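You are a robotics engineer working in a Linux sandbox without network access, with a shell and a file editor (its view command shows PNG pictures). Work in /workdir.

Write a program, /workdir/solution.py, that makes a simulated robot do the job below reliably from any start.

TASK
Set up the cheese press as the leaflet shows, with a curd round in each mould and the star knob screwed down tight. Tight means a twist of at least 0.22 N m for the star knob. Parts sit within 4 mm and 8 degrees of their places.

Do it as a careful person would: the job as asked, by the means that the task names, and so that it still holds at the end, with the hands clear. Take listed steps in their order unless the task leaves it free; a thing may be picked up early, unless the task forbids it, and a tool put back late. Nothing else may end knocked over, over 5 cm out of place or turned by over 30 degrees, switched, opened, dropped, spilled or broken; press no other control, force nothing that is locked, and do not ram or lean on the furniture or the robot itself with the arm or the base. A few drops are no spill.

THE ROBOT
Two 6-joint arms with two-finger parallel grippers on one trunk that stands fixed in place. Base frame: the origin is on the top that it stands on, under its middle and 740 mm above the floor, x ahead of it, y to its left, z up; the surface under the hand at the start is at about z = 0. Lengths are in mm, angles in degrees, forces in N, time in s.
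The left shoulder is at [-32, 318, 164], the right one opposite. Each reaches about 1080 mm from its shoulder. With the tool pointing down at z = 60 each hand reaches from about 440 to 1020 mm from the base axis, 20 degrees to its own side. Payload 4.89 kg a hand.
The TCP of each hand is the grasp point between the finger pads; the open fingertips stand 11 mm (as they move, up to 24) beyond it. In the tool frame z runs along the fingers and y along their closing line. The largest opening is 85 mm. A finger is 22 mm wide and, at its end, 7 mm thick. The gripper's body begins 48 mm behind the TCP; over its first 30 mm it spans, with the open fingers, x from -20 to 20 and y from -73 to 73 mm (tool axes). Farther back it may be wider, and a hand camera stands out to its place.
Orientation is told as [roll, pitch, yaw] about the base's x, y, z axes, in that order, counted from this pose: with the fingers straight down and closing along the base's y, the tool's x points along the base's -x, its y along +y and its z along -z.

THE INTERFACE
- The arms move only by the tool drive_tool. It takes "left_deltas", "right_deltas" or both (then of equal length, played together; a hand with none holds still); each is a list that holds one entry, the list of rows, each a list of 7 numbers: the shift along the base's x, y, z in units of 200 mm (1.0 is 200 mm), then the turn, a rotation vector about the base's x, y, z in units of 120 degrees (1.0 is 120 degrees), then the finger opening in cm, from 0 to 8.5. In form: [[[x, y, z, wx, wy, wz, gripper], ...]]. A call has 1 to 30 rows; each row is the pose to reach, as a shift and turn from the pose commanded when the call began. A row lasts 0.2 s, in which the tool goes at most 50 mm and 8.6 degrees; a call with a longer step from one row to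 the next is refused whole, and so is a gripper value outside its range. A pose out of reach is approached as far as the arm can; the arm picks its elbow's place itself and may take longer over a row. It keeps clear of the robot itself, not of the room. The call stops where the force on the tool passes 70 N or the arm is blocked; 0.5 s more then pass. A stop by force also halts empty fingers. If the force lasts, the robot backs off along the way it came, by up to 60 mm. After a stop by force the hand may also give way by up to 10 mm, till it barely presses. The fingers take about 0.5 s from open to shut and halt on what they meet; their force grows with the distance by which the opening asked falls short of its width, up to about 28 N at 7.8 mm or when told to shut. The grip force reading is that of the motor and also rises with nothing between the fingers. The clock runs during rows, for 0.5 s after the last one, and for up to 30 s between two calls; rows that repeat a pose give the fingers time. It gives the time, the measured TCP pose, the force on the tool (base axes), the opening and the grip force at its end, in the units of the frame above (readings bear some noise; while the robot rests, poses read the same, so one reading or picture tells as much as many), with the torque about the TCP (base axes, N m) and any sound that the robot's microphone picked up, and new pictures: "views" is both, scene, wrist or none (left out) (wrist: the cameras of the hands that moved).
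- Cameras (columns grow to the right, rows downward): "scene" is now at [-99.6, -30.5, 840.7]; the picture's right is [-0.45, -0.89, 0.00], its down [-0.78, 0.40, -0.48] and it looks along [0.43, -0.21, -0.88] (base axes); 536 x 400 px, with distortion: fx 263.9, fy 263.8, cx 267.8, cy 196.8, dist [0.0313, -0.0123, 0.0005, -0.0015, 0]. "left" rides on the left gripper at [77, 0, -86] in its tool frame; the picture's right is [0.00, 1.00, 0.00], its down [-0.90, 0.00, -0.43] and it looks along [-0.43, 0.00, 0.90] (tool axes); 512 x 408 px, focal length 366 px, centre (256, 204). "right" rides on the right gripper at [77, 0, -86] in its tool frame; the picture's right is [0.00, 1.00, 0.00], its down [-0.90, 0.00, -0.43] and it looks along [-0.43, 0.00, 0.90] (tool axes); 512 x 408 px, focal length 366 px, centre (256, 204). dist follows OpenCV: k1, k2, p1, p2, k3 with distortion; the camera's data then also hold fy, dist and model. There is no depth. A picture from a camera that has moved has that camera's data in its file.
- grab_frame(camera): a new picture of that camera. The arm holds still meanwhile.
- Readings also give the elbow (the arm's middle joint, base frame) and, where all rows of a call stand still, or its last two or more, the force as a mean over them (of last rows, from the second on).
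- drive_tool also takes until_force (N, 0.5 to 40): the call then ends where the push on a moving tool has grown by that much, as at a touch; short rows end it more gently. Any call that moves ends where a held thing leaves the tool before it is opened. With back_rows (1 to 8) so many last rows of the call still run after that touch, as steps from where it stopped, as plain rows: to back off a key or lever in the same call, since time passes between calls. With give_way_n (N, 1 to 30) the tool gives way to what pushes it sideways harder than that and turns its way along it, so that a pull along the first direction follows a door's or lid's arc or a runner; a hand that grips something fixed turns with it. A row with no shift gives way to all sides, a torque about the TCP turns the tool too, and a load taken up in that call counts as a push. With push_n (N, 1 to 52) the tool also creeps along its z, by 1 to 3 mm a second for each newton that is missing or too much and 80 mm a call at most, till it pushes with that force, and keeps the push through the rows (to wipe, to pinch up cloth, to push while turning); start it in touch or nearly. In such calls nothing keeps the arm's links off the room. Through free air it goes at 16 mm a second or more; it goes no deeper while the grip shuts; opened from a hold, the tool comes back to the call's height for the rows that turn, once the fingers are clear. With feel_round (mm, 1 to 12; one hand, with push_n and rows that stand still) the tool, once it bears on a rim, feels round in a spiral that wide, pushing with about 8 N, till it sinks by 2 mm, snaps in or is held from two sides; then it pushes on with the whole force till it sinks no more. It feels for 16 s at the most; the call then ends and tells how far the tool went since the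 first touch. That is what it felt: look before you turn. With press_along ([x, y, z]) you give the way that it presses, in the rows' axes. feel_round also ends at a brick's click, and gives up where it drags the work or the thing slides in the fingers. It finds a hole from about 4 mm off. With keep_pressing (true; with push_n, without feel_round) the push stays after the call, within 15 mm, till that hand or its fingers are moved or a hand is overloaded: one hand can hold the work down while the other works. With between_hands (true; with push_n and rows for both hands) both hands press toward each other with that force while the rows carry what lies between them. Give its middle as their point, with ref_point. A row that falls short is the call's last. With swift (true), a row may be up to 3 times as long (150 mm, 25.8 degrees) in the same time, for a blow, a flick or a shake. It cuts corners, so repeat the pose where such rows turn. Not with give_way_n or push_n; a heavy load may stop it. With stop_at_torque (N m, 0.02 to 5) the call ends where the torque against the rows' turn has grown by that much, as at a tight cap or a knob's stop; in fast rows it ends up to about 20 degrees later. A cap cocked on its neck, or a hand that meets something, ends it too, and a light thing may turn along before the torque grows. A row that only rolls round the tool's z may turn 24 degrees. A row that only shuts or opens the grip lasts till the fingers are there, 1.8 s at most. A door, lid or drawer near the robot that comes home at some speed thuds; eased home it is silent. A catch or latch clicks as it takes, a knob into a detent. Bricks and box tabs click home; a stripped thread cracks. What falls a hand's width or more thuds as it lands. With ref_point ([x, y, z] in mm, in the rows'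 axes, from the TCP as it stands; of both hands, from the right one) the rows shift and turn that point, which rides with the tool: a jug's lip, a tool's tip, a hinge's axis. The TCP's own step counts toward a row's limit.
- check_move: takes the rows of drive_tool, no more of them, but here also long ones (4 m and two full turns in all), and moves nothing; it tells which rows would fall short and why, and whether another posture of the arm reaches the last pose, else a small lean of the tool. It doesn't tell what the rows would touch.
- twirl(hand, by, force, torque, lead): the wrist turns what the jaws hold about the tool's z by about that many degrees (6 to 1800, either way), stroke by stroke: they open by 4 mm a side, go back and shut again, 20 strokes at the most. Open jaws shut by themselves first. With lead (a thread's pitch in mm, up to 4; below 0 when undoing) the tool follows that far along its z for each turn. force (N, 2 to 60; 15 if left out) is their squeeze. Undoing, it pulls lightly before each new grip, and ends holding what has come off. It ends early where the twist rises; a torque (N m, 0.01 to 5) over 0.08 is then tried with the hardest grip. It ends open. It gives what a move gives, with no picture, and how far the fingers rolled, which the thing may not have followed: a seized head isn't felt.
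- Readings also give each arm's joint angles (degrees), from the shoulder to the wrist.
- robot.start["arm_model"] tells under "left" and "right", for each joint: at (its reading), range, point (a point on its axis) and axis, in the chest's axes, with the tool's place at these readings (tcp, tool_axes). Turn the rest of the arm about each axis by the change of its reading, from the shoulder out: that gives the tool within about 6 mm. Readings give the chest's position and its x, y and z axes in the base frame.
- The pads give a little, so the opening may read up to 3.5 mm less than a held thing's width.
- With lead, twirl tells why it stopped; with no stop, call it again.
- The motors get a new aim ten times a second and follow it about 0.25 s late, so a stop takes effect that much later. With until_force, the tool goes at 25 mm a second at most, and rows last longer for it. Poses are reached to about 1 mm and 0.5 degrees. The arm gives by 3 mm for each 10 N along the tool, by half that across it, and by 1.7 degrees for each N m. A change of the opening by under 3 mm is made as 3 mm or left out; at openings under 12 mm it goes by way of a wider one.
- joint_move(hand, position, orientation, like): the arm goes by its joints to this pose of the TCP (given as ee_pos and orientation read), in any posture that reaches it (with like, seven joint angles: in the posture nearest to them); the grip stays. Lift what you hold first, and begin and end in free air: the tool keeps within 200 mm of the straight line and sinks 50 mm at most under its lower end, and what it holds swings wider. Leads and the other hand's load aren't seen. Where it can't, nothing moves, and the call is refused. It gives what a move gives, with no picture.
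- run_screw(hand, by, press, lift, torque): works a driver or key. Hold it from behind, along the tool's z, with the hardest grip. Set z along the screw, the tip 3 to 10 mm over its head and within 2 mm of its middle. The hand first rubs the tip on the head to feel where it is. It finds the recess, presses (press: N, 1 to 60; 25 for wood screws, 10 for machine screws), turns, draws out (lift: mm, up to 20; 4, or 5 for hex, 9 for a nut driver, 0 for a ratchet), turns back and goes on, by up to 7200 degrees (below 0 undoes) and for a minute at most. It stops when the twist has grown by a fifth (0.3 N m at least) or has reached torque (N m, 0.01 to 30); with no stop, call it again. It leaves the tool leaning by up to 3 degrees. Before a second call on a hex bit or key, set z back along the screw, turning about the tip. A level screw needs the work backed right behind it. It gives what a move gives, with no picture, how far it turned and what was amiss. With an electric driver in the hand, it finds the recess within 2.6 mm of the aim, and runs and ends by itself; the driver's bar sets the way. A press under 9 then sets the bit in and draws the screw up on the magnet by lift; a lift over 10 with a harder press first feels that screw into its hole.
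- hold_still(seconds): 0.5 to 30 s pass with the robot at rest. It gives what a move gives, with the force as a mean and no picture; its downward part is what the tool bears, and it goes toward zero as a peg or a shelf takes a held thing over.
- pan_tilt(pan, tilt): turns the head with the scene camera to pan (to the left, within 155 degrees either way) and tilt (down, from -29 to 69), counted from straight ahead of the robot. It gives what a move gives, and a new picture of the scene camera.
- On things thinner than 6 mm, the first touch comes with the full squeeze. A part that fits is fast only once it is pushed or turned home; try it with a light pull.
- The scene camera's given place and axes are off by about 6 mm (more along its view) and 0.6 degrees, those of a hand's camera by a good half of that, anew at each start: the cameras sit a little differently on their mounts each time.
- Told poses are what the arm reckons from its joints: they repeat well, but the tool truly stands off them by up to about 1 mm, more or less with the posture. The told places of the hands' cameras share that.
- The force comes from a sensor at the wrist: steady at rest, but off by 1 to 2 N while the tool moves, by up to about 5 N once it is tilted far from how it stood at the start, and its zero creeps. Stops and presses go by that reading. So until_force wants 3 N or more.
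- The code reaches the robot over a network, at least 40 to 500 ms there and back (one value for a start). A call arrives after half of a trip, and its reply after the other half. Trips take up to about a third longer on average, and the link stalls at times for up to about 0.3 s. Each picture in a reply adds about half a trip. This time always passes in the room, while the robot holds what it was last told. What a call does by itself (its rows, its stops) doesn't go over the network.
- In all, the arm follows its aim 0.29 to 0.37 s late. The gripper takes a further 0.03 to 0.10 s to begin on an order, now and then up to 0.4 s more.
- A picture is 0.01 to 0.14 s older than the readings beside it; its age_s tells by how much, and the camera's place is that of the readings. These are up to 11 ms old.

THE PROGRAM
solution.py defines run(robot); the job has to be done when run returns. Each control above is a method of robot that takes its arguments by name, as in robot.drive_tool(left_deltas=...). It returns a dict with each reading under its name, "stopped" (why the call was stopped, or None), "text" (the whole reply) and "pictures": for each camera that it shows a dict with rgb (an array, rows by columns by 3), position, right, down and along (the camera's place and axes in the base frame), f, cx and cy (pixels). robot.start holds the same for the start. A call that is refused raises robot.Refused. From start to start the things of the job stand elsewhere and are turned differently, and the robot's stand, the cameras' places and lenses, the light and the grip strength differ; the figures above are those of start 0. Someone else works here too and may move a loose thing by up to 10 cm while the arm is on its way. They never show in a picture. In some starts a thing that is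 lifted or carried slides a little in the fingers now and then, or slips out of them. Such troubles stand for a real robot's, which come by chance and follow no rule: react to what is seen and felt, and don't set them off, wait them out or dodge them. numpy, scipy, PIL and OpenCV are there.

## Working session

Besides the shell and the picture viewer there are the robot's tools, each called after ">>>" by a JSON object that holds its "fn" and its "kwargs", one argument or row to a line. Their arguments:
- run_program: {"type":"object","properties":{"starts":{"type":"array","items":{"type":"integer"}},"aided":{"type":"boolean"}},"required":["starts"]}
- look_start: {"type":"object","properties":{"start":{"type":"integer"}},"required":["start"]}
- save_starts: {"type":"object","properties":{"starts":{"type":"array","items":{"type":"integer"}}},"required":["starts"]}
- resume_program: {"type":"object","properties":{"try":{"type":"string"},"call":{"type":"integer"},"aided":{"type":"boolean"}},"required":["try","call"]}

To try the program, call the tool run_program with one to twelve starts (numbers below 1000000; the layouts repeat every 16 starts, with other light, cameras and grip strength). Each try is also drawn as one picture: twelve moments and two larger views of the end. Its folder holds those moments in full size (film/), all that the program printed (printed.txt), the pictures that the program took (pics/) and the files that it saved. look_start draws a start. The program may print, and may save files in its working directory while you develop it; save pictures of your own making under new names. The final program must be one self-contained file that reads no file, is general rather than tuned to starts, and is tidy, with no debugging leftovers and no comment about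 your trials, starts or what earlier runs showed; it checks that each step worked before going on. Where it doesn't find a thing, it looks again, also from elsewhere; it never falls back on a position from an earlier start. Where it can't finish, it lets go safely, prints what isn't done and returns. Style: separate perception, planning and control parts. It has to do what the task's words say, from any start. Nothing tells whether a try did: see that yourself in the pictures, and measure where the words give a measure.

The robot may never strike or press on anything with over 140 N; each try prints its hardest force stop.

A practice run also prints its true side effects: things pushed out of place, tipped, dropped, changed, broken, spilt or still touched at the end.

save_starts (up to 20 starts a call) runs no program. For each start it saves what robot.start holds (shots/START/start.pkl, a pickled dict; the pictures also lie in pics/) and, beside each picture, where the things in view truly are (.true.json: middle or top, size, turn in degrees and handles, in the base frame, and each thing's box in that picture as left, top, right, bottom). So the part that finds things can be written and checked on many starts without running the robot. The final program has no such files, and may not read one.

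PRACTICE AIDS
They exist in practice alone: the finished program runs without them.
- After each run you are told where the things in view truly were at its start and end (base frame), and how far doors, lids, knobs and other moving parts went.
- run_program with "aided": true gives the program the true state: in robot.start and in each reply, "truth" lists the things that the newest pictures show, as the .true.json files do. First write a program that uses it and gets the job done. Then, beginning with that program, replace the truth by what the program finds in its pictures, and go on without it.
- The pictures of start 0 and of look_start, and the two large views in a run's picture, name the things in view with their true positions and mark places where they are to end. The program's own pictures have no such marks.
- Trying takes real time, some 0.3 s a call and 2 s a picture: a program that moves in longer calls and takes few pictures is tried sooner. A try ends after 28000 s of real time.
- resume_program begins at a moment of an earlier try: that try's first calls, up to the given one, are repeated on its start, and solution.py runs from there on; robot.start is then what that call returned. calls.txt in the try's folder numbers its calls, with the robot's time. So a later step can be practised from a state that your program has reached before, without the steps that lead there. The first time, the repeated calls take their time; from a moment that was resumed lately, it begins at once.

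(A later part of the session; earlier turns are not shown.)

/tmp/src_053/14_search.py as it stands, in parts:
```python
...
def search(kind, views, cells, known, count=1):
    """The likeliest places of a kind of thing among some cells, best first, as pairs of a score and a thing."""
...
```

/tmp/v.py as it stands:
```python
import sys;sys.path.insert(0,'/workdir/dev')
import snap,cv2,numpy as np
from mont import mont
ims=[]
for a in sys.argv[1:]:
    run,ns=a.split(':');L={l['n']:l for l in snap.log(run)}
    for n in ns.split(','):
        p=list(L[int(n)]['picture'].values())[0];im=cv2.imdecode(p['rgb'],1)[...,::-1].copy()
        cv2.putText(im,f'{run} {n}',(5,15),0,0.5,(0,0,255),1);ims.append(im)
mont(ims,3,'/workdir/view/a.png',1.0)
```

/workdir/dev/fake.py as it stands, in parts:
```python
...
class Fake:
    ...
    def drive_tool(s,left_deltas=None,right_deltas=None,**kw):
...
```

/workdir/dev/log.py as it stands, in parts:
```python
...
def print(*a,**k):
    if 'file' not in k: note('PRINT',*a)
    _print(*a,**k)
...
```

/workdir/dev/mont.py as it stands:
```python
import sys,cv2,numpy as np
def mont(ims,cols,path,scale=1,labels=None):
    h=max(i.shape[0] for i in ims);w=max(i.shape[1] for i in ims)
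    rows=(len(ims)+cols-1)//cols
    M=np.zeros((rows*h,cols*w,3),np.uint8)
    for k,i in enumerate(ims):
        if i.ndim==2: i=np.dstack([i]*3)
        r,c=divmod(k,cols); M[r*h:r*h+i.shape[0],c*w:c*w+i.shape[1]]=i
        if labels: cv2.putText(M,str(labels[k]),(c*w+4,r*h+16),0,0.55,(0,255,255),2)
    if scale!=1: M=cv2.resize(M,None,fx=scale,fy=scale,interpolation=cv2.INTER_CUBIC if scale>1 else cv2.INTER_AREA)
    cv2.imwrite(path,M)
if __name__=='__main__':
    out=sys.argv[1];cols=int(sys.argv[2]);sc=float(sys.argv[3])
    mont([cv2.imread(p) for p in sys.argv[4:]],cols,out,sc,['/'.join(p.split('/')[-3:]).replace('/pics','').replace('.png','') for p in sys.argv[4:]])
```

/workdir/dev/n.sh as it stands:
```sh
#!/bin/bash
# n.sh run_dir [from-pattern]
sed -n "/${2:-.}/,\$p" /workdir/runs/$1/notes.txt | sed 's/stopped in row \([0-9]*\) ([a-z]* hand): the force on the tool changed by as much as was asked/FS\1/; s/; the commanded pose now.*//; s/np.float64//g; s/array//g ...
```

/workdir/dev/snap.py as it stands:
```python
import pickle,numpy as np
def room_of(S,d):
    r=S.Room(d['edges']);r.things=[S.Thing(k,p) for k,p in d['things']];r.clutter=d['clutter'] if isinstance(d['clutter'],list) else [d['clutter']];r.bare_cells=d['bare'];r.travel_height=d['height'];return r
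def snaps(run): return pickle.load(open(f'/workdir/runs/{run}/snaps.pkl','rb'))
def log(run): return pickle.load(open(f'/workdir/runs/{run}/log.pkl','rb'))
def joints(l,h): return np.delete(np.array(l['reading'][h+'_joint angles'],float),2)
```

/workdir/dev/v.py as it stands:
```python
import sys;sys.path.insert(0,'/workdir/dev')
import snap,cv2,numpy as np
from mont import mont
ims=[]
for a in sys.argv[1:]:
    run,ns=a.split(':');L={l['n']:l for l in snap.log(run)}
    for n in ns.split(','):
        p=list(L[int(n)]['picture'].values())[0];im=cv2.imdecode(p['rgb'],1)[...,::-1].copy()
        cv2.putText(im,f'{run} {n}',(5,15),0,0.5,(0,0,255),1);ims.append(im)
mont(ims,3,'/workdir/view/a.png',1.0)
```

>>> {"fn": "run_program", "kwargs": {
  "starts": [128,129,131,133,137,139,141,142]
}}

```text
start 128: the program ran to its end; ended at 835 s after 337 calls; force stops 0; side effects: none; picture: runs/054_start128/film.png
truly, at the start (base frame, mm): drip pan middle [60.0, -118.0, 12.0], turned 53.0 degrees; cheese mould middle [268.0, -57.0, 28.0], turned -157.0 degrees; curd round middle [384.0, -526.0, 29.0], turned -169.0 degrees; wooden follower middle [420.0, -155.0, 26.0], turned 22.0 degrees; cheese mould middle [303.0, 35.0, 28.0], turned 138.0 degrees; curd round middle [690.0, -471.0, 23.0], turned 179.0 degrees; wooden follower middle [597.0, -561.0, 26.0], turned 71.0 degrees; press bar middle [358.0, -102.0, 8.0], turned 38.0 degrees; press spring middle [362.0, -217.0, 15.0], turned -99.0 degrees; thrust washer middle [436.0, -573.0, 11.0], turned -108.0 degrees; star knob middle [465.0, -336.0, 11.0], turned -60.0 degrees; leaflet middle [705.0, -54.0, 133.0], turned -45.0 degrees; press base middle [271.0, -294.0, 91.0], turned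 -45.0 degrees; drying board middle [561.0, -376.0, 14.0], turned -35.0 degrees
truly, at the end (base frame, mm): drip pan middle [272.0, -294.0, 37.0], turned -45.0 degrees; cheese mould middle [235.0, -257.0, 57.0], turned 143.0 degrees; curd round middle [307.0, -330.0, 55.0], turned -86.0 degrees; wooden follower middle [235.0, -257.0, 104.0], turned 7.0 degrees; cheese mould middle [308.0, -331.0, 57.0], turned 168.0 degrees; wooden follower middle [308.0, -331.0, 104.0], turned 132.0 degrees; press bar middle [270.0, -294.0, 120.0], turned -45.0 degrees; thrust washer middle [270.0, -293.0, 163.0], turned -153.0 degrees; star knob middle [271.0, -294.0, 178.0], turned 104.0 degrees; press base middle [271.0, -294.0, 91.0], turned -45.0 degrees; cheese slate middle [399.0, -516.0, 3.0], turned -40.0 degrees
A viewpoint was left out: there is no free way for the left arm.
Setback: the left arm was stopped: stopped in row 6 (left hand): the held thing left the tool; the commanded pose is now the measured one.
Setback: the mould has slipped out of the fingers.
The press is set up and its knob is tight.

start 129: the program ran to its end; ended at 927 s after 323 calls; force stops 0; side effects: none; picture: runs/054_start129/film.png
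truly, at the start (base frame, mm): drip pan middle [32.0, -204.0, 12.0], turned -123.0 degrees; cheese mould middle [386.0, -204.0, 28.0], turned 121.0 degrees; curd round middle [394.0, -618.0, 26.0], turned 140.0 degrees; wooden follower middle [357.0, -455.0, 26.0], turned -46.0 degrees; cheese mould middle [230.0, -20.0, 28.0], turned 175.0 degrees; curd round middle [296.0, -609.0, 26.0], turned -36.0 degrees; wooden follower middle [695.0, -275.0, 26.0], turned 32.0 degrees; press bar middle [358.0, -68.0, 8.0], turned -142.0 degrees; press spring middle [429.0, -102.0, 15.0], turned -50.0 degrees; thrust washer middle [522.0, -216.0, 5.0], turned 44.0 degrees; star knob middle [541.0, -562.0, 11.0], turned -142.0 degrees; leaflet middle [558.0, 143.0, 133.0], turned -33.0 degrees; press base middle [271.0, -294.0, 91.0], turned -45.0 degrees; drying board middle [547.0, -400.0, 14.0], turned -45.0 degrees
truly, at the end (base frame, mm): drip pan middle [271.0, -295.0, 37.0], turned -45.0 degrees; cheese mould middle [308.0, -332.0, 57.0], turned 151.0 degrees; wooden follower middle [309.0, -332.0, 104.0], turned -15.0 degrees; cheese mould middle [234.0, -260.0, 57.0], turned -20.0 degrees; wooden follower middle [235.0, -260.0, 104.0], turned 32.0 degrees; press bar middle [271.0, -295.0, 120.0], turned 136.0 degrees; press spring middle [271.0, -293.0, 143.0], turned -96.0 degrees; thrust washer middle [271.0, -295.0, 163.0], turned 29.0 degrees; star knob middle [271.0, -294.0, 178.0], turned 132.0 degrees; press base middle [271.0, -294.0, 91.0], turned -45.0 degrees; cheese slate middle [313.0, -550.0, 3.0], turned -39.0 degrees; drying board middle [547.0, -400.0, 14.0], turned -45.0 degrees
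A viewpoint was left out: there is no free way for the left arm.
A viewpoint was left out: there is no free way for the left arm.
A viewpoint was left out: there is no free way for the left arm.
The press is set up and its knob is tight.

start 131: the program ran to its end; ended at 1062 s after 358 calls; force stops 0; side effects: none; picture: runs/054_start131/film.png
truly, at the start (base frame, mm): drip pan middle [71.0, -96.0, 12.0], turned 53.0 degrees; cheese mould middle [347.0, -108.0, 28.0], turned -162.0 degrees; curd round middle [316.0, -572.0, 23.0], turned -156.0 degrees; wooden follower middle [534.0, -185.0, 26.0], turned -33.0 degrees; cheese mould middle [251.0, -17.0, 28.0], turned 33.0 degrees; curd round middle [604.0, -240.0, 23.0], turned 176.0 degrees; wooden follower middle [392.0, -523.0, 26.0], turned 79.0 degrees; press bar middle [170.0, -342.0, 8.0], turned -58.0 degrees; press spring middle [400.0, -428.0, 9.0], turned 137.0 degrees; thrust washer middle [518.0, -328.0, 13.0], turned -144.0 degrees; star knob middle [644.0, -449.0, 11.0], turned 92.0 degrees; leaflet middle [567.0, 105.0, 133.0], turned -27.0 degrees; press base middle [272.0, -223.0, 91.0], turned -45.0 degrees; drying board middle [510.0, -289.0, 14.0], turned -48.0 degrees; cheese slate middle [444.0, -392.0, 3.0], turned -42.0 degrees
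truly, at the end (base frame, mm): drip pan middle [272.0, -224.0, 37.0], turned -46.0 degrees; cheese mould middle [308.0, -262.0, 57.0], turned 137.0 degrees; wooden follower middle [308.0, -262.0, 104.0], turned -49.0 degrees; cheese mould middle [235.0, -188.0, 57.0], turned 108.0 degrees; wooden follower middle [235.0, -188.0, 104.0], turned 153.0 degrees; press bar middle [271.0, -224.0, 120.0], turned -46.0 degrees; press spring middle [271.0, -224.0, 143.0], turned -11.0 degrees; star knob middle [271.0, -224.0, 178.0], turned 24.0 degrees; press base middle [271.0, -224.0, 91.0], turned -45.0 degrees; cheese slate middle [444.0, -392.0, 3.0], turned -42.0 degrees; drying board middle [510.0, -289.0, 14.0], turned -48.0 degrees
Setback: the left arm fell short.
A rest was left out: there is no free way for the right arm.
A rest was left out: there is no free way for the right arm.
A rest was left out: there is no free way for the right arm.
Setback: the left arm fell short.
Setback: the right arm fell short.
Setback: the right arm fell short.
The press is set up and its knob is tight.

start 133: the program ran to its end; ended at 936 s after 332 calls; force stops 0; side effects: none; picture: runs/054_start133/film.png
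truly, at the start (base frame, mm): drip pan middle [115.0, 160.0, 12.0], turned -124.0 degrees; cheese mould middle [-94.0, -59.0, 28.0], turned 120.0 degrees; curd round middle [441.0, -474.0, 23.0], turned 104.0 degrees; wooden follower middle [610.0, -339.0, 26.0], turned -63.0 degrees; cheese mould middle [286.0, 9.0, 28.0], turned 53.0 degrees; wooden follower middle [594.0, -190.0, 26.0], turned 176.0 degrees; press bar middle [38.0, -184.0, 8.0], turned -47.0 degrees; press spring middle [316.0, -94.0, 15.0], turned 80.0 degrees; thrust washer middle [407.0, -132.0, 13.0], turned 156.0 degrees; star knob middle [383.0, -284.0, 11.0], turned -162.0 degrees; leaflet middle [567.0, 206.0, 133.0], turned -56.0 degrees; cheese slate middle [340.0, -349.0, 3.0], turned -45.0 degrees; drying board middle [449.0, -207.0, 14.0], turned -42.0 degrees
truly, at the end (base frame, mm): drip pan middle [200.0, -153.0, 37.0], turned 136.0 degrees; cheese mould middle [238.0, -188.0, 57.0], turned -134.0 degrees; wooden follower middle [164.0, -116.0, 105.0], turned -3.0 degrees; cheese mould middle [163.0, -116.0, 57.0], turned -98.0 degrees; curd round middle [163.0, -114.0, 56.0], turned -4.0 degrees; wooden follower middle [237.0, -188.0, 104.0], turned 161.0 degrees; press bar middle [201.0, -153.0, 120.0], turned -45.0 degrees; press spring middle [199.0, -153.0, 143.0], turned 94.0 degrees; star knob middle [201.0, -153.0, 178.0], turned 116.0 degrees; press base middle [201.0, -153.0, 91.0], turned -45.0 degrees; cheese slate middle [340.0, -349.0, 3.0], turned -45.0 degrees; drying board middle [449.0, -207.0, 14.0], turned -42.0 degrees
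Setback: the curd is not between the fingers.
A rest was left out: there is no free way for the right arm.
A rest was left out: there is no free way for the right arm.
Setback: no hand can take the washer as it was seen.
The press is set up and its knob is tight.

start 137: the program ran to its end; ended at 955 s after 326 calls; force stops 0; side effects: none; picture: runs/054_start137/film.png
truly, at the start (base frame, mm): drip pan middle [51.0, -157.0, 12.0], turned 49.0 degrees; cheese mould middle [213.0, -22.0, 28.0], turned 42.0 degrees; curd round middle [453.0, -460.0, 23.0], turned -140.0 degrees; wooden follower middle [461.0, -216.0, 26.0], turned -70.0 degrees; cheese mould middle [238.0, 131.0, 28.0], turned -41.0 degrees; wooden follower middle [422.0, -111.0, 26.0], turned 70.0 degrees; press bar middle [352.0, 54.0, 8.0], turned 62.0 degrees; press spring middle [379.0, -550.0, 15.0], turned -110.0 degrees; thrust washer middle [389.0, -53.0, 5.0], turned 56.0 degrees; star knob middle [572.0, -326.0, 19.0], turned 9.0 degrees; leaflet middle [637.0, 80.0, 133.0], turned -45.0 degrees; press base middle [272.0, -223.0, 91.0], turned -45.0 degrees; drying board middle [596.0, -304.0, 14.0], turned -37.0 degrees; cheese slate middle [257.0, -442.0, 3.0], turned -75.0 degrees
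truly, at the end (base frame, mm): drip pan middle [272.0, -224.0, 37.0], turned -45.0 degrees; cheese mould middle [308.0, -261.0, 57.0], turned 71.0 degrees; wooden follower middle [308.0, -262.0, 104.0], turned -100.0 degrees; cheese mould middle [235.0, -187.0, 57.0], turned -161.0 degrees; curd round middle [235.0, -188.0, 55.0], turned -51.0 degrees; wooden follower middle [235.0, -188.0, 104.0], turned 40.0 degrees; press bar middle [272.0, -224.0, 120.0], turned -46.0 degrees; press spring middle [272.0, -225.0, 143.0], turned -51.0 degrees; thrust washer middle [272.0, -224.0, 163.0], turned 56.0 degrees; star knob middle [271.0, -224.0, 178.0], turned 53.0 degrees; press base middle [271.0, -224.0, 91.0], turned -45.0 degrees; cheese slate middle [257.0, -442.0, 3.0], turned -75.0 degrees
Setback: the pan is not between the fingers.
The press is set up and its knob is tight.

start 139: the program ran to its end; ended at 935 s after 341 calls; force stops 0; side effects: cp curd1 broken; picture: runs/054_start139/film.png
truly, at the start (base frame, mm): drip pan middle [60.0, 251.0, 12.0], turned 169.0 degrees; cheese mould middle [276.0, 191.0, 28.0], turned -52.0 degrees; wooden follower middle [292.0, -432.0, 26.0], turned 59.0 degrees; cheese mould middle [422.0, 233.0, 28.0], turned 58.0 degrees; curd round middle [-31.0, -301.0, 23.0], turned -179.0 degrees; wooden follower middle [229.0, -255.0, 26.0], turned -90.0 degrees; press bar middle [372.0, -62.0, 8.0], turned 68.0 degrees; press spring middle [284.0, -97.0, 15.0], turned 84.0 degrees; thrust washer middle [221.0, -167.0, 5.0], turned 95.0 degrees; star knob middle [7.0, -105.0, 11.0], turned 59.0 degrees; leaflet middle [680.0, -50.0, 133.0], turned -73.0 degrees; drying board middle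 [304.0, -270.0, 14.0], turned -90.0 degrees; mortar middle [719.0, -595.0, 45.0], turned -20.0 degrees
truly, at the end (base frame, mm): drip pan middle [183.0, 1.0, 37.0], turned -90.0 degrees; cheese mould middle [183.0, -51.0, 57.0], turned 161.0 degrees; curd round middle [184.0, 53.0, 56.0], turned -152.0 degrees; wooden follower middle [184.0, 52.0, 104.0], turned 74.0 degrees; cheese mould middle [184.0, 52.0, 57.0], turned 148.0 degrees; curd round middle [182.0, -50.0, 55.0], turned -150.0 degrees; wooden follower middle [183.0, -52.0, 104.0], turned -75.0 degrees; press bar middle [185.0, -1.0, 120.0], turned 89.0 degrees; press spring middle [186.0, 0.0, 143.0], turned 85.0 degrees; thrust washer middle [184.0, 0.0, 163.0], turned 66.0 degrees; star knob middle [184.0, 0.0, 178.0], turned -64.0 degrees; press base middle [184.0, 0.0, 91.0], turned -90.0 degrees; cheese slate middle [144.0, -237.0, 3.0], turned -90.0 degrees; drying board middle [304.0, -270.0, 14.0], turned -90.0 degrees
A rest was left out: there is no free way for the left arm.
Setback: the curd has slipped out of the fingers.
The press is set up and its knob is tight.

start 141: the program ran to its end; ended at 968 s after 327 calls; force stops 0; side effects: none; picture: runs/054_start141/film.png
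truly, at the start (base frame, mm): drip pan middle [5.0, -223.0, 12.0], turned 60.0 degrees; cheese mould middle [322.0, -92.0, 28.0], turned 39.0 degrees; curd round middle [382.0, -501.0, 29.0], turned -137.0 degrees; wooden follower middle [452.0, -227.0, 26.0], turned -55.0 degrees; cheese mould middle [165.0, -21.0, 28.0], turned -100.0 degrees; curd round middle [417.0, -565.0, 27.0], turned -10.0 degrees; wooden follower middle [597.0, -266.0, 26.0], turned 31.0 degrees; press bar middle [415.0, -133.0, 8.0], turned -114.0 degrees; press spring middle [535.0, -548.0, 15.0], turned -156.0 degrees; star knob middle [460.0, -346.0, 19.0], turned 63.0 degrees; leaflet middle [666.0, -4.0, 133.0], turned -58.0 degrees; press base middle [271.0, -294.0, 91.0], turned -45.0 degrees; drying board middle [540.0, -385.0, 14.0], turned -38.0 degrees
truly, at the end (base frame, mm): drip pan middle [271.0, -294.0, 37.0], turned -45.0 degrees; cheese mould middle [308.0, -330.0, 57.0], turned -25.0 degrees; wooden follower middle [308.0, -330.0, 104.0], turned -56.0 degrees; cheese mould middle [235.0, -258.0, 57.0], turned -98.0 degrees; wooden follower middle [235.0, -258.0, 104.0], turned 36.0 degrees; press bar middle [271.0, -295.0, 120.0], turned 136.0 degrees; press spring middle [272.0, -293.0, 143.0], turned 144.0 degrees; star knob middle [271.0, -294.0, 178.0], turned -73.0 degrees; press base middle [271.0, -294.0, 91.0], turned -45.0 degrees; cheese slate middle [413.0, -488.0, 3.0], turned -46.0 degrees; drying board middle [540.0, -385.0, 14.0], turned -38.0 degrees
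Setback: the mould is not between the fingers.
The press is set up and its knob is tight.

start 142: the program ran to its end; ended at 952 s after 367 calls; force stops 0; side effects: none; picture: runs/054_start142/film.png
truly, at the start (base frame, mm): drip pan middle [206.0, 220.0, 12.0], turned -88.0 degrees; cheese mould middle [437.0, 268.0, 28.0], turned 53.0 degrees; wooden follower middle [449.0, -284.0, 26.0], turned -44.0 degrees; cheese mould middle [49.0, 187.0, 28.0], turned -79.0 degrees; wooden follower middle [422.0, -190.0, 26.0], turned 86.0 degrees; press bar middle [417.0, 26.0, 8.0], turned 34.0 degrees; press spring middle [276.0, -362.0, 9.0], turned 91.0 degrees; thrust washer middle [199.0, -315.0, 11.0], turned 29.0 degrees; star knob middle [28.0, -148.0, 11.0], turned -158.0 degrees; leaflet middle [723.0, -71.0, 133.0], turned -70.0 degrees; press base middle [234.0, -50.0, 91.0], turned -90.0 degrees; drying board middle [333.0, -311.0, 14.0], turned -90.0 degrees
truly, at the end (base frame, mm): drip pan middle [234.0, -50.0, 37.0], turned 90.0 degrees; cheese mould middle [233.0, 1.0, 57.0], turned -48.0 degrees; wooden follower middle [233.0, 1.0, 104.0], turned -44.0 degrees; cheese mould middle [234.0, -103.0, 57.0], turned -93.0 degrees; wooden follower middle [234.0, -102.0, 104.0], turned 71.0 degrees; press bar middle [233.0, -50.0, 120.0], turned 91.0 degrees; press spring middle [235.0, -50.0, 143.0], turned 92.0 degrees; thrust washer middle [234.0, -50.0, 163.0], turned 44.0 degrees; star knob middle [234.0, -50.0, 178.0], turned 68.0 degrees; press base middle [234.0, -50.0, 91.0], turned -90.0 degrees; drying board middle [333.0, -311.0, 14.0], turned -90.0 degrees; cheese slate middle [212.0, -336.0, 3.0],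 turned -96.0 degrees
Setback: the left arm was stopped: stopped in row 5 (left hand): the held thing left the tool; the commanded pose is now the measured one.
Setback: the curd has slipped out of the fingers.
The press is set up and its knob is tight.
```

```bash
cd /workdir/dev; ./n.sh 054_start139 "STEP curd" 200 | head -90
```

```text
144@381 STEP curd
144@381 plan curd left 0 -1 30 59
144@381 rest right [-160. -22. 62. 40. 90. 14.2] -80
149@405 locate curd [[0.79, 0.79], [0.75, 0.79], [0.75, 0.79], [0.74, 0.78], [0.75, 0.79], [0.75, 0.79], [0.75, 0.79]]
149@405 hover curd 4.3 [-30.5 -302.1 -0.2] 0.0
152@412 down 0.72 [0.1 -0.5 0.4]
153@413 grip {} z 57.1 F [0.0, -0.4, 0.1] T [0.05, 0.0, 0.03] w 52.5 0.0 
154@414 grip {} z 57.1 F [-0.1, -0.7, 0.4] T [0.09, -0.01, 0.02] w 49.3 0.0 
155@416 grip {} z 57.5 F [-0.3, -0.4, 0.9] T [0.05, -0.05, 0.02] w 44.4 1.3 
156@418 grip {} z 56.8 F [-0.5, -0.1, 0.5] T [0.0, -0.08, 0.02] w 43.8 0.1 stopped in row 1 (left hand): the held thing left the tool; the commanded pose is now the measured one 
157@419 grip {} z 56.9 F [-0.5, -0.1, -0.2] T [0.01, -0.08, 0.02] w 43.8 0.4 
158@421 grip {} z 56.9 F [-0.3, 0.1, 0.1] T [0.0, -0.04, 0.01] w 43.8 0.5 
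160@423 held [0.09, 0.02, 0.11, 0.04] 80 0.11 [1.8 0.5 -0. ] [0. -0. -0.] 43.8
161@426 grip {} z 147.2 F [0.0, 0.2, -0.4] T [-0.03, 0.0, -0.01] w 57.7 0.0 
161@426 PRINT Setback: the curd has slipped out of the fingers.
165@433 locate curd [[0.7, 0.7], [1.03, 0.69], [0.99, 0.73], [0.99, 0.73], [1.0, 0.73], [0.99, 0.72], [1.0, 0.69], [0.99, 0.69], [0.99, 0.69], [0.99, 0.69], [1.0, 0.7], [1.0, 0.7]]
165@433 find 150.0 left 2 []
165@433 plan curd left 0 -1 30 68
167@443 locate curd [[0.61, 0.61], [0.85, 0.61], [0.8, 0.61], [0.81, 0.62], [0.81, 0.61], [0.81, 0.62], [0.82, 0.62], [0.81, 0.61]]
167@443 hover curd 1.2 [-42.2 -302.5 -0.3] 0.0
170@452 down 0.44 [0.1 -0.9 -0.8]
171@454 grip {} z 57.1 F [-0.6, 0.3, 0.2] T [-0.05, -0.09, 0.01] w 52.5 0.0 
172@455 grip {} z 57.0 F [-0.6, 0.3, 0.4] T [-0.06, -0.08, 0.0] w 49.7 0.1 
173@457 grip {} z 57.0 F [-0.4, 0.7, 0.5] T [-0.09, -0.06, 0.01] w 46.5 0.1 
174@459 grip {} z 57.3 F [-0.9, 0.1, 1.2] T [-0.03, -0.13, 0.0] w 42.0 1.4 
175@460 grip {} z 57.3 F [-0.7, 0.1, 1.3] T [-0.04, -0.09, 0.01] w 42.0 1.1 
177@463 held [0.63, 0.6, 0.67, 0.6] 6 0.67 [0.2 1. 0.1] [0. 0. -0.] 42.0
179@466 held [0.74, 0.66, 0.74, 0.65] 6 0.74 [-0.3 -0.8 0. ] [-0. 0. -0.] 42.0
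179@466 guide mould 0.95 [0.9 -0.1 -0.1]
182@473 held [0.77, 0.67, 0.76, 0.67] 6 0.77 [-0.4 0.5 0. ] [-0. 0. -0.] 42.0
184@478 lowered 43.5 -0.6
185@480 lowered 30.5 -0.0
186@482 lowered 20.5 -0.0
187@483 grip {} z 110.3 F [0.0, -0.1, -0.4] T [0.01, 0.01, 0.02] w 57.7 0.1 
189@486 placed 1 0.7 [-0.9 0.3 -0.5] [0.3 -0.2 0. ] [0.93]
189@486 STEP curd
189@486 plan curd left 0 1 30 55
189@486 rest right [32. -22. 62. 40. 90. 14.9] 15
193@498 locate curd [[0.78, 0.78], [0.75, 0.79], [0.74, 0.78], [0.74, 0.78], [0.75, 0.79], [0.75, 0.79], [0.75, 0.79]]
193@498 hover curd 2.1 [206.2 -398.1 -0.2] 0.0
196@504 down 0.74 [-0.1 -0.1 0.3]
197@506 grip {} z 57.2 F [-0.5, -0.1, 0.7] T [0.01, -0.08, 0.01] w 51.4 0.0 
198@507 grip {} z 58.1 F [-0.5, 0.0, 0.4] T [-0.01, -0.07, 0.01] w 48.6 0.1 
199@508 grip {} z 58.2 F [-1.1, -0.3, 1.2] T [0.06, -0.13, 0.01] w 45.8 0.4 
200@509 grip {} z 58.4 F [-0.5, -0.2, 2.7] T [0.06, -0.08, 0.01] w 42.7 2.6 
201@510 grip {} z 58.3 F [-0.6, -0.3, 3.2] T [0.04, -0.09, 0.0] w 42.7 2.0 
203@512 held [0.71, 0.66, 0.72, 0.66] 6 0.72 [0. 1. -0.] [0. 0. 0.] 42.3
205@517 held [0.69, 0.6, 0.7, 0.59] 6 0.7 [-0. -0.4 -0. ] [0. 0. 0.] 42.3
205@517 guide mould 0.93 [1.1 -0.4 0. ]
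208@524 held [0.7, 0.65, 0.71, 0.65] 6 0.71 [-0.5 0.4 -0.1] [0. 0. 0.] 42.3
210@528 lowered 43.5 0.5
211@530 lowered 30.5 0.4
212@532 lowered 20.5 -0.5
213@533 grip {} z 110.3 F [0.7, 0.5, 0.3] T [-0.08, 0.1, 0.01] w 57.7 0.0 
215@536 placed 1 0.7 [0.2 0.4 -0.5] [0.3 -0.1 -0. ] [0.93]
215@536 STEP follower
215@536 plan follower left 0 -1 30 70
217@541 locate follower [[0.82, 0.82], [0.78, 0.82], [0.78, 0.82], [0.78, 0.82], [0.78, 0.82], [0.78, 0.82], [0.78, 0.82]]
217@541 hover follower 1.2 [229.2 -255.7 0.4] 0.0
220@547 down 0.79 [0.3 0. 1. ]
221@549 grip {} z 38.6 F [0.1, -0.5, 0.4] T [0.06, 0.03, 0.01] w 24.1 30.6 
223@551 held [0.5, 0.41, 0.64, 0.64] 30 0.67 [0.4 1.2 -1.6] [0.1 -0.2 0. ] 24.1
225@554 held [0.77, 0.66, 0.77, 0.63] 6 0.77 [-0.3 -0.2 0. ] [0. -0. 0.] 24.1
225@554 guide mould 0.94 [0.1 0.1 -0.1]
228@561 held [0.73, 0.64, 0.73, 0.64] 6 0.73 [-0.1 0. -0. ] [0. 0. 0.] 24.1
230@566 lowered 0.0 1.0
231@567 lowered 0.0 -1.7
232@569 grip {} z 111.1 F [-0.6, -0.4, 1.1] T [0.05, -0.08, 0.02] w 36.4 0.0 
234@571 placed 1 0.74 [0.1 -0.2 0.7] [0.2 0. -0. ] [0.95]
234@571 STEP follower
234@571 plan follower left 0 1 30 56
236@575 locate follower [[0.81, 0.81], [0.77, 0.81], [0.77, 0.81], [0.77, 0.81], [0.77, 0.81], [0.77, 0.81], [0.77, 0.81]]
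236@575 hover follower 2.2 [291.9 -432.5 0.4] 0.0
239@582 down 0.76 [0.3 0.1 1.1]
240@584 grip {} z 38.6 F [0.2, 0.0, 0.9] T [0.02, 0.02, 0.01] w 24.1 33.7 
242@586 held [0.7, 0.65, 0.7, 0.64] 6 0.7 [0.1 0.9 -0.1] [-0. 0. -0.] 24.1
244@590 held [0.65, 0.65, 0.65, 0.66] 6 0.66 [0.4 0. -1.4] [-0. 0.3 -0. ] 24.1
244@590 guide mould 0.94 [0.4 -0.1 -0.2]
247@598 held [0.73, 0.65, 0.74, 0.65] 6 0.74 [-0.1 0.2 0. ] [0. -0. 0.] 24.1
249@602 lowered 0.0 0.9
250@603 lowered 0.0 -1.7
251@604 grip {} z 111.5 F [0.2, 0.0, 1.0] T [0.03, -0.01, 0.01] w 36.4 0.1 
253@607 placed 1 0.73 [0.1 0.2 0.4] [0.5 -0.2 -0. ] [0.96]
253@607 STEP bar
253@607 plan bar left 0 0 30 64
255@610 locate bar [[0.93, 0.93]]
255@610 hover bar 1.0 [372.7 -62.7 0.9] 0.0
258@616 down 0.92 [0.1 0.2 1. ]
259@618 grip {} z 30.5 F [-0.5, 0.6, 0.6] T [-0.14, -0.06, 0.02] w 33.9 33.2 
261@620 held [0.85, 0.77, 0.86, 0.77] 6 0.86 [-0.1 1.1 -0.1] [-0. -0.1 -0. ] 33.9
```

```bash
cd /workdir/dev; ./n.sh 054_start131 "STEP bar" 220 | grep -v "grip {}\|held\|lowered\|guide\|locate\|down " | head -50;  ./n.sh 054_start133 "STEP washer" 220 | head -14
```

```text
226@542 STEP bar
226@542 plan bar left 0 0 30 20
226@542 rest right [-160. -22. 62. 40. 90. 86.3] -81
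230@557 hover bar 0.6 [169.8 -343.2 0.5] 0.0
232@563 text: ["left hand out of reach, approached as far as the arm can: row 16 (row 16: the arm would meet the robot's body; short by 4.0 mm and 0.0 degrees)"]
232@563 PRINT Setback: the left arm fell short.
233@565 plan bar left 0 0 30 21
233@565 rest right [144. -22. 62. 40. 90. 86.6] 47
233@565 PRINT A rest was left out: there is no free way for the right arm.
233@565 rest right [144. -5. 40. 35. 90. 86.6] 47
233@565 PRINT A rest was left out: there is no free way for the right arm.
233@565 rest right [144. -24. 90. 66. 90. 86.6] 47
233@565 PRINT A rest was left out: there is no free way for the right arm.
236@602 hover bar 0.4 [170. -343. 0.3] 0.0
238@608 text: ["left hand out of reach, approached as far as the arm can: row 16 (row 16: the arm would meet the robot's body; short by 4.0 mm and 0.0 degrees)"]
238@608 PRINT Setback: the left arm fell short.
239@610 plan bar left -15 0 27 30
242@618 hover bar 0.6 [169.8 -342.9 0.5] 0.0
260@649 placed 1 0.88 [0.5 -0.2 1. ] [-0.3 -0.4 0.1] [0.95]
260@649 STEP spring
260@649 plan spring right 0 0 5 31
260@649 rest left [0. -5. 40. 35. 90. 17.4] -40
263@666 hover spring 31.8 [390.7 -439.6 9.7] 90.0
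263@666 plan spring right -45.0 0 5 12
265@671 hover spring 2.2 [390.3 -437.9 9.7] 90.0
267@678 text: ["right hand out of reach, approached as far as the arm can: row 18 (row 18: the arm would meet the robot's body; short by 5.0 mm and 0.0 degrees)"]
267@678 PRINT Setback: the right arm fell short.
268@680 plan spring right 45.0 0 4 7
271@689 hover spring 5.6 [393.7 -433.8 9.7] 90.0
271@689 plan spring right push [33.9 -31. 0. ] 2 2
273@699 hover spring 10.7 [391. -439.4 9.7] 90.0
273@699 plan spring right 45.0 0 6 15
275@706 hover spring 9.5 [394.1 -434.4 9.7] 90.0
275@706 plan spring right 45.0 0 7 20
277@709 hover spring 1.2 [393.3 -434.1 9.7] 90.0
279@716 text: ["right hand out of reach, approached as far as the arm can: row 17 (row 17: the arm would meet the robot's body; short by 8.0 mm and 0.0 degrees)"]
279@716 PRINT Setback: the right arm fell short.
280@718 plan spring right push [52.6 -47.7 0. ] 2 2
282@729 hover spring 9.2 [391.7 -439.8 9.7] 90.0
282@729 plan spring right -45.0 0 5 -4
284@739 hover spring 5.4 [390.8 -437.9 9.7] 90.0
284@739 plan spring right push [53.8 -46.3 0. ] 3 3
287@756 hover spring 1.5 [391.4 -437. 9.7] 90.0
291@770 plan spring right 45.0 0 5 13
293@774 hover spring 2.3 [437.3 -474. 9.7] 90.0
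311@807 placed 1 0.71 [-0.1 0.5 -0.4] [0.3 0.2 -0. ] [0.32]
311@807 STEP washer
311@807 plan washer right 0 0 11 63
313@811 hover washer 2.2 [518.4 -327.6 6.9] 0.0
331@840 placed 1 0.87 [1.6 -0.2 -0.2] [0.1 0.5 0. ] [0.31]
274@636 STEP washer
281@659 locate washer [[0.9, 0.9]]
281@659 PRINT Setback: no hand can take the washer as it was seen.
281@659 plan washer left 0 0 12 69
283@663 locate washer [[0.87, 0.87]]
283@663 hover washer 8.2 [405.5 -135.3 3.4] 12.7
283@663 plan washer left 15 0 2 40
285@669 locate washer [[0.92, 0.92]]
285@669 hover washer 1.7 [405.3 -135.3 3.8] 16.0
288@675 down 0.5 [-0.4 0.8 1.8]
289@677 grip {} z 31.9 F [-0.6, -0.3, 0.6] T [0.07, -0.04, 0.03] w 27.2 31.4 
291@679 held [0.47, 0.4, 0.47, 0.32] 44 0.49 [1.4 -0.3 -3.5] [0.1 11.3 0. ] 27.2
293@683 held [0.74, 0.78, 0.74, 0.77] 6 0.79 [1.2 -0.3 -0.9] [0. 2.3 -0. ] 27.2
293@683 guide base 0.84 [-0. 0.2 0.3]
```

```bash
cd /workdir; grep -l "broken" runs/*/* 2>/dev/null | head -20; ls runs/054_start139
```

```text
calls.txt
film
film.png
log.pkl
notes.txt
pics
printed.txt
snaps.pkl
solution.py
```

```bash
cd /workdir/dev; export OMP_NUM_THREADS=1 OPENBLAS_NUM_THREADS=1; python3 v.py 054_start139:149,152,160,167,170,177
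```

```text
(no output)
```

View /workdir/view/a.png

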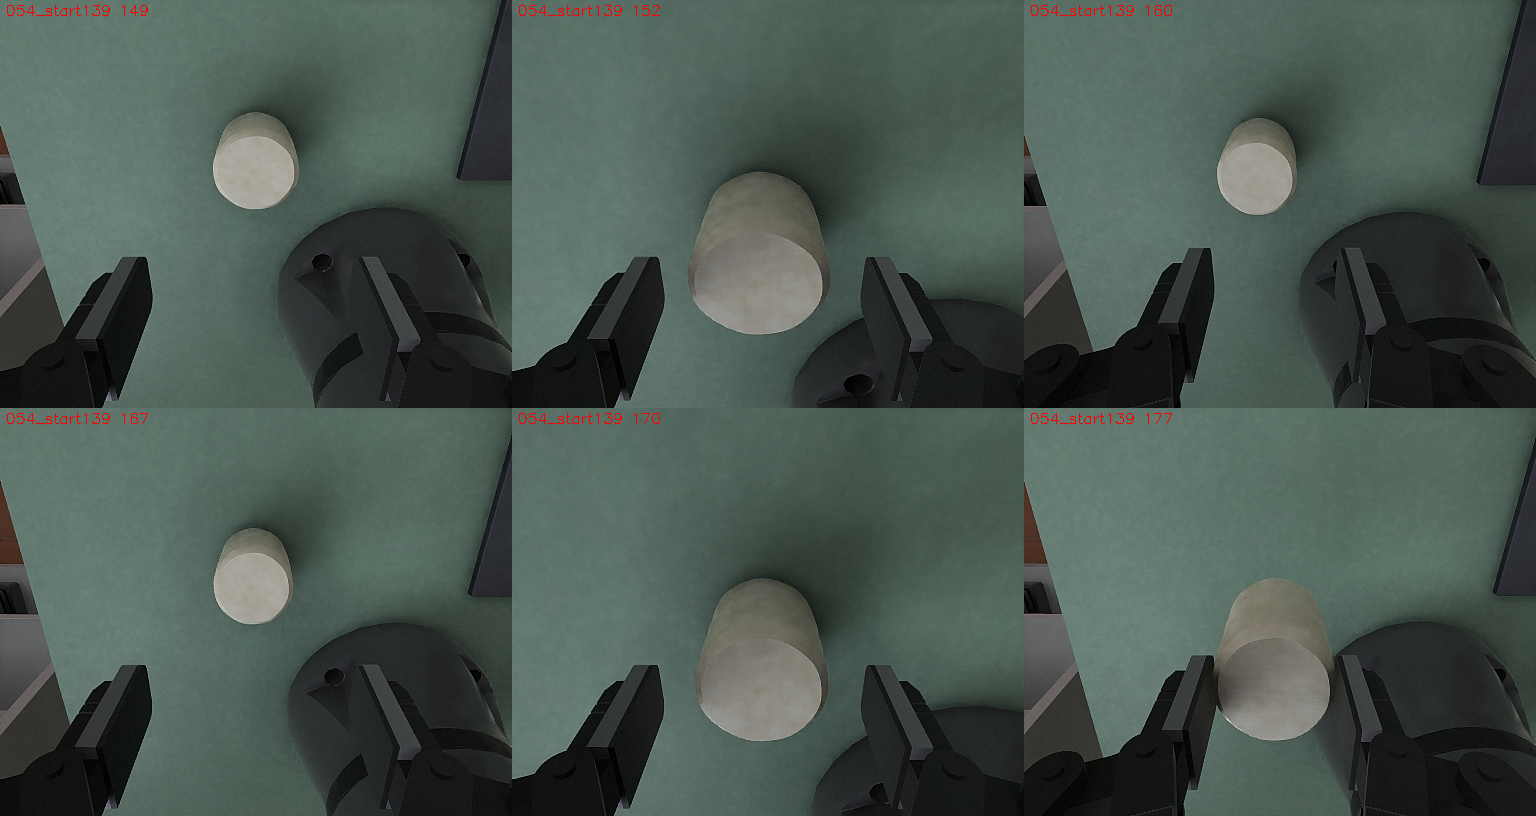

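```bash
cd /workdir/dev; cat > t49.py <<'E'
"""curd closing sequences"""
import glob,re,os,sys
out=[]
for d in sorted(glob.glob('/workdir/runs/0[345]*_start*')):
    run=os.path.basename(d)
    if not os.path.exists(d+'/notes.txt'): continue
    N=open(d+'/notes.txt').read().split('\n');seq=None;kind=None
    strong=max([float(m.group(1)) for l in N if (m:=re.search(r' w 24\.\d (\d+\.\d)',l))] or [0])
    for i,l in enumerate(N):
        if ' hover ' in l: kind=l.split()[2]
        if ' down ' in l and kind=='curd': seq=[];continue
        if seq is not None:
            m=re.search(r'^(\d+)@(\d+).*grip \{\} z ([\d.]+) .* w ([\d.]+) ([\d.]+) ?(stopped)?',l)
            if m: seq.append((float(m.group(4)),float(m.group(5)),'L' if m.group(6) else '',int(m.group(1))))
            elif seq:
                nxt=' '.join(N[i:i+6]);out.append((run,strong,seq,'SLIP' if 'has slipped' in nxt else ''));seq=None
if __name__=='__main__':
    print(len(out))
    for run,strong,seq,s in out:
        if len(seq)>=5 and 51<seq[0][0]<54 and (any(x[2] for x in seq) or s or min(x[0] for x in seq)<42.4 or seq[2][0]<45.2 or max(x[1] for x in seq)>3): print(run,seq[0][3],strong,' '.join(f'{w}/{f}{L}' for w,f,L,_ in seq),s)
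E
python3 t49.py
```

```text
215
037_start35 179 33.3 53.1/0.2 49.9/0.1 47.3/0.5 44.1/1.1L 42.0/0.8L 38.0/2.4L 
037_start36 153 0 53.1/0.1 49.1/0.1 46.4/0.5 44.1/1.2L 41.2/1.5L 
037_start37 206 36.2 53.0/0.0 49.3/0.0 46.2/0.9 43.9/1.2L 40.5/3.7 
037_start38 186 0 53.3/0.1 49.9/0.0 47.7/0.1L 44.0/0.9L 42.5/6.0L 
037_start38 210 0 52.4/0.2 49.3/0.1 46.8/0.9 45.9/0.8L 39.7/6.4 
041_start34 142 21.9 52.0/0.0 49.2/0.1 46.4/1.0 43.6/1.0L 43.6/1.4 
041_start34 167 21.9 52.4/0.1 49.6/0.0 46.8/0.0L 43.2/2.3 43.2/1.8 
041_start40 158 0 51.9/0.1 48.9/0.1 46.1/0.5 42.8/2.5 42.8/2.1 SLIP
041_start41 152 23.6 52.0/0.1 49.3/0.3 46.4/0.3 44.0/1.5 44.0/1.7 SLIP
041_start41 171 23.6 52.5/0.1 49.3/0.1 46.4/0.2L 43.5/2.1 43.5/2.5 
041_start41 215 23.6 52.5/0.0 49.6/0.2 46.4/1.2L 44.0/1.8 44.0/2.0 
041_start43 147 34.2 52.6/0.0 49.3/0.1 44.3/1.4 43.9/7.8L 42.5/2.4 
041_start43 173 34.2 52.6/0.1 49.3/0.0 44.3/1.4 43.6/1.3L 43.6/1.7 
041_start46 146 0 52.1/0.0 49.3/0.0 46.5/0.6 41.9/2.8 41.9/2.7 
041_start46 172 0 52.7/0.0 48.7/0.1 45.9/1.1 41.5/2.4 41.5/2.3 
043_start48 148 25.0 51.8/0.0 49.3/0.4 46.4/0.8 44.2/1.9 44.2/1.2 SLIP
043_start50 142 20.7 51.8/0.1 49.3/0.1 46.4/0.5 45.4/1.0L 43.2/1.7 
043_start52 171 0 51.9/0.0 48.9/0.1 46.3/0.8 42.8/2.6 42.8/2.3 SLIP
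043_start54 164 0 52.0/0.0 49.2/0.0 46.4/0.0L 43.9/1.1L 43.9/1.2 
043_start54 188 0 52.0/0.2 48.8/0.0 46.4/0.6 45.1/0.3L 42.8/1.7 
043_start55 173 34.3 52.0/0.0 49.2/0.1 46.5/0.9 44.0/0.8L 44.0/1.0 
044_start57 163 24.4 52.0/0.0 49.3/0.1 46.2/1.1 43.9/1.5L 43.9/1.1 
044_start57 189 24.4 52.4/0.0 49.3/0.1 46.2/1.8L 43.2/2.3 43.2/2.3 
044_start58 149 36.2 52.1/0.1 49.2/0.0 46.3/0.6 43.7/1.0L 43.7/0.1 43.7/0.7 
044_start58 174 36.2 52.3/0.0 49.7/0.1 44.9/1.4 42.7/2.7 42.7/2.5 
044_start59 154 0 52.4/0.1 49.2/0.4 46.7/1.8L 43.1/1.9 43.1/2.0 
046_start64 150 34.1 51.9/0.0 49.3/0.0 44.7/2.1 44.1/6.4L 44.7/0.4L 42.3/2.6 
046_start64 175 34.1 51.9/0.0 49.3/0.0 46.4/0.8 42.0/3.5 42.0/3.0 
046_start65 148 28.7 52.0/0.1 49.1/0.0 46.4/0.7 41.6/2.8 41.6/2.3 
046_start65 172 28.7 52.4/0.1 49.1/0.0 44.9/1.2 42.8/2.9 42.8/2.0 
047_start72 153 37.1 52.0/0.1 48.8/0.1 46.1/0.7 42.9/3.0 42.9/2.2 SLIP
047_start72 186 37.1 52.0/0.0 48.8/0.2 46.4/1.3 41.9/2.9 41.9/2.6 
047_start75 151 18.5 52.4/0.0 49.2/0.4 47.2/0.0L 45.6/4.9L 44.4/2.2L 43.6/0.9L 43.6/1.2 
047_start75 177 18.5 52.4/0.0 49.6/0.0 46.0/0.0L 43.6/2.2 43.2/1.4 
047_start76 169 17.9 52.1/0.0 49.3/0.1 46.5/0.6 44.8/3.8L 44.1/1.3 
047_start76 195 17.9 52.1/0.0 49.3/0.2 46.5/1.0L 45.5/0.1L 43.0/2.1 
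047_start86 150 19.6 52.0/0.0 49.2/0.0 46.5/0.8 45.5/0.2L 43.2/1.6 SLIP
047_start86 169 19.6 52.5/0.1 49.2/0.1 47.5/0.0L 45.5/0.5L 43.2/1.8 
047_start86 193 19.6 52.0/0.0 48.8/0.0 46.5/1.1 44.0/2.5L 43.5/1.1 
048_start102 194 27.6 52.1/0.1 49.1/0.2 46.4/0.6 43.2/1.8L 43.2/1.8 
048_start73 173 0 52.4/0.1 49.1/0.0 43.6/2.6 43.6/2.2 43.6/1.5 
048_start78 153 0 52.4/0.1 49.1/0.1 46.1/0.2L 45.2/3.2L 44.4/5.7L 44.4/3.8L 43.5/1.9 
048_start80 145 30.1 52.0/0.1 49.3/0.0 46.2/0.6 42.5/2.6 42.5/3.1 
048_start83 144 0 52.4/0.1 49.3/0.0 46.4/0.1L 44.9/2.8L 43.1/2.3 
048_start87 183 29.0 52.1/0.0 49.3/0.0 46.5/0.5 42.3/2.9 42.3/2.9 
048_start94 154 0 52.4/0.1 49.0/0.2 46.4/0.1L 43.7/1.4L 43.3/0.8 
049_start103 146 18.5 51.9/0.0 48.8/0.0 46.4/0.5 44.9/3.6L 43.7/1.9 
049_start103 171 18.5 51.9/0.0 49.1/0.1 46.4/0.9 44.9/3.1L 43.7/1.2 
049_start108 189 34.9 52.0/0.1 49.2/0.1 46.4/1.0 43.2/2.0 43.2/2.2 SLIP
049_start82 143 0 52.0/0.1 49.2/0.0 44.4/1.4 44.4/2.8L 44.0/1.3L 44.0/0.9 
049_start99 149 26.8 52.1/0.1 49.2/0.1 46.3/0.2 43.9/1.3 43.9/2.1 SLIP
050_start88 151 0 52.1/0.0 49.3/0.0 44.8/1.4 44.5/0.0L 43.7/1.1 
050_start88 176 0 51.5/0.0 48.7/0.0 45.9/0.4 42.0/2.4 42.0/2.7 
050_start90 140 0 52.4/0.2 49.2/0.1 44.9/1.5 42.8/2.2 42.8/2.3 
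050_start91 161 0 52.4/0.1 49.3/0.2 45.0/2.4 44.0/1.7L 43.7/1.9 
050_start91 187 0 52.4/0.0 49.6/0.1 45.0/1.2 44.0/0.2L 44.0/0.9 SLIP
050_start95 146 0 52.1/0.0 48.8/0.0 46.4/0.4 44.1/0.7L 44.1/1.7 
050_start95 171 0 52.1/0.1 49.2/0.0 46.4/0.5 44.1/0.7L 44.1/1.6 
050_start96 169 0 52.4/0.0 49.6/0.1 55.9/1.2L 44.0/1.6 44.0/1.5 
052_start105 177 20.7 52.4/0.0 49.2/0.1 46.4/1.2L 43.2/3.1 43.2/2.6 
052_start107 159 0 52.5/0.0 49.1/0.0 44.3/1.9 43.7/2.1L 43.7/1.6 
052_start107 183 0 52.5/0.0 49.6/0.1 44.3/1.9 44.7/5.1L 43.7/1.3 
052_start111 150 19.8 52.5/0.1 49.3/0.2 46.7/0.3L 43.5/2.4 43.5/1.4 
052_start115 149 0 52.0/0.1 49.2/0.1 47.1/0.0L 44.9/1.0L 43.9/1.9L 43.9/1.3 
052_start81 167 24.6 52.4/0.1 49.3/0.0 44.5/1.4 43.5/1.9L 43.5/1.6 
053_start104 145 0 52.4/0.1 49.0/0.0 44.8/0.7 44.5/5.8L 42.9/3.0 
053_start104 170 0 52.1/0.0 49.0/0.0 44.8/1.4 44.5/8.0L 43.7/1.1 
053_start119 174 0 52.0/0.1 49.1/0.0 46.3/0.2 43.9/0.0L 43.7/0.8 
053_start150 147 0 52.0/0.1 49.1/0.1 46.3/1.2 46.0/0.9L 43.7/2.2 
053_start150 171 0 52.5/0.0 49.7/0.1 46.3/0.5L 43.7/2.1 43.2/1.9 
053_start98 167 19.9 52.5/0.0 49.3/0.2 47.3/0.1L 43.5/2.4 43.5/2.5 
054_start129 148 20.8 52.1/0.1 49.3/0.0 46.5/0.6 45.1/0.3L 44.0/1.3L 43.7/0.4 43.7/0.6 
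054_start137 178 0 52.4/0.1 49.6/0.1 46.4/0.1L 43.6/2.5 43.2/2.1 
054_start139 153 34.0 52.5/0.0 49.3/0.0 44.4/1.3 43.8/0.1L 43.8/0.4 43.8/0.5 SLIP
054_start139 171 34.0 52.5/0.0 49.7/0.1 46.5/0.1 42.0/1.4 42.0/1.1 
054_start141 150 31.9 52.1/0.1 49.3/0.0 46.5/1.1 43.8/1.7L 43.0/1.3 
054_start142 175 0 51.7/0.1 48.8/0.1 46.1/0.7 43.2/0.9 43.6/1.6 SLIP
054_start142 217 0 52.4/0.1 49.7/0.0 44.8/1.6 43.2/0.9L 43.2/1.0 
```

```bash
cd /workdir; cat > solution.py <<'E'
def run(robot):
    def grip(w, rows=1):
        o = robot.drive_tool(left_deltas=[[[0, 0, 0, 0, 0, 0, w / 10]] * rows])
        return o["left_grip_width"], o["left_grasp_force"], "L" if o["stopped"] else ""
    for name, seq, n in (("C", (54, 51, 48, 45), 8), ("E", (55, 51.5, 48, 44.5), 8), ("F", (52, 48.5, 45), 8), ("B", (52, 49, 46), 10)):
        for _ in range(n):
            grip(62)
            out = [grip(w) for w in seq] + [grip(seq[-1], 3)]
            print(name, " ".join(f"{w}/{f}{l}" for w, f, l in out[-3:]))
    grip(62)
E
```

```text
(no output)
```

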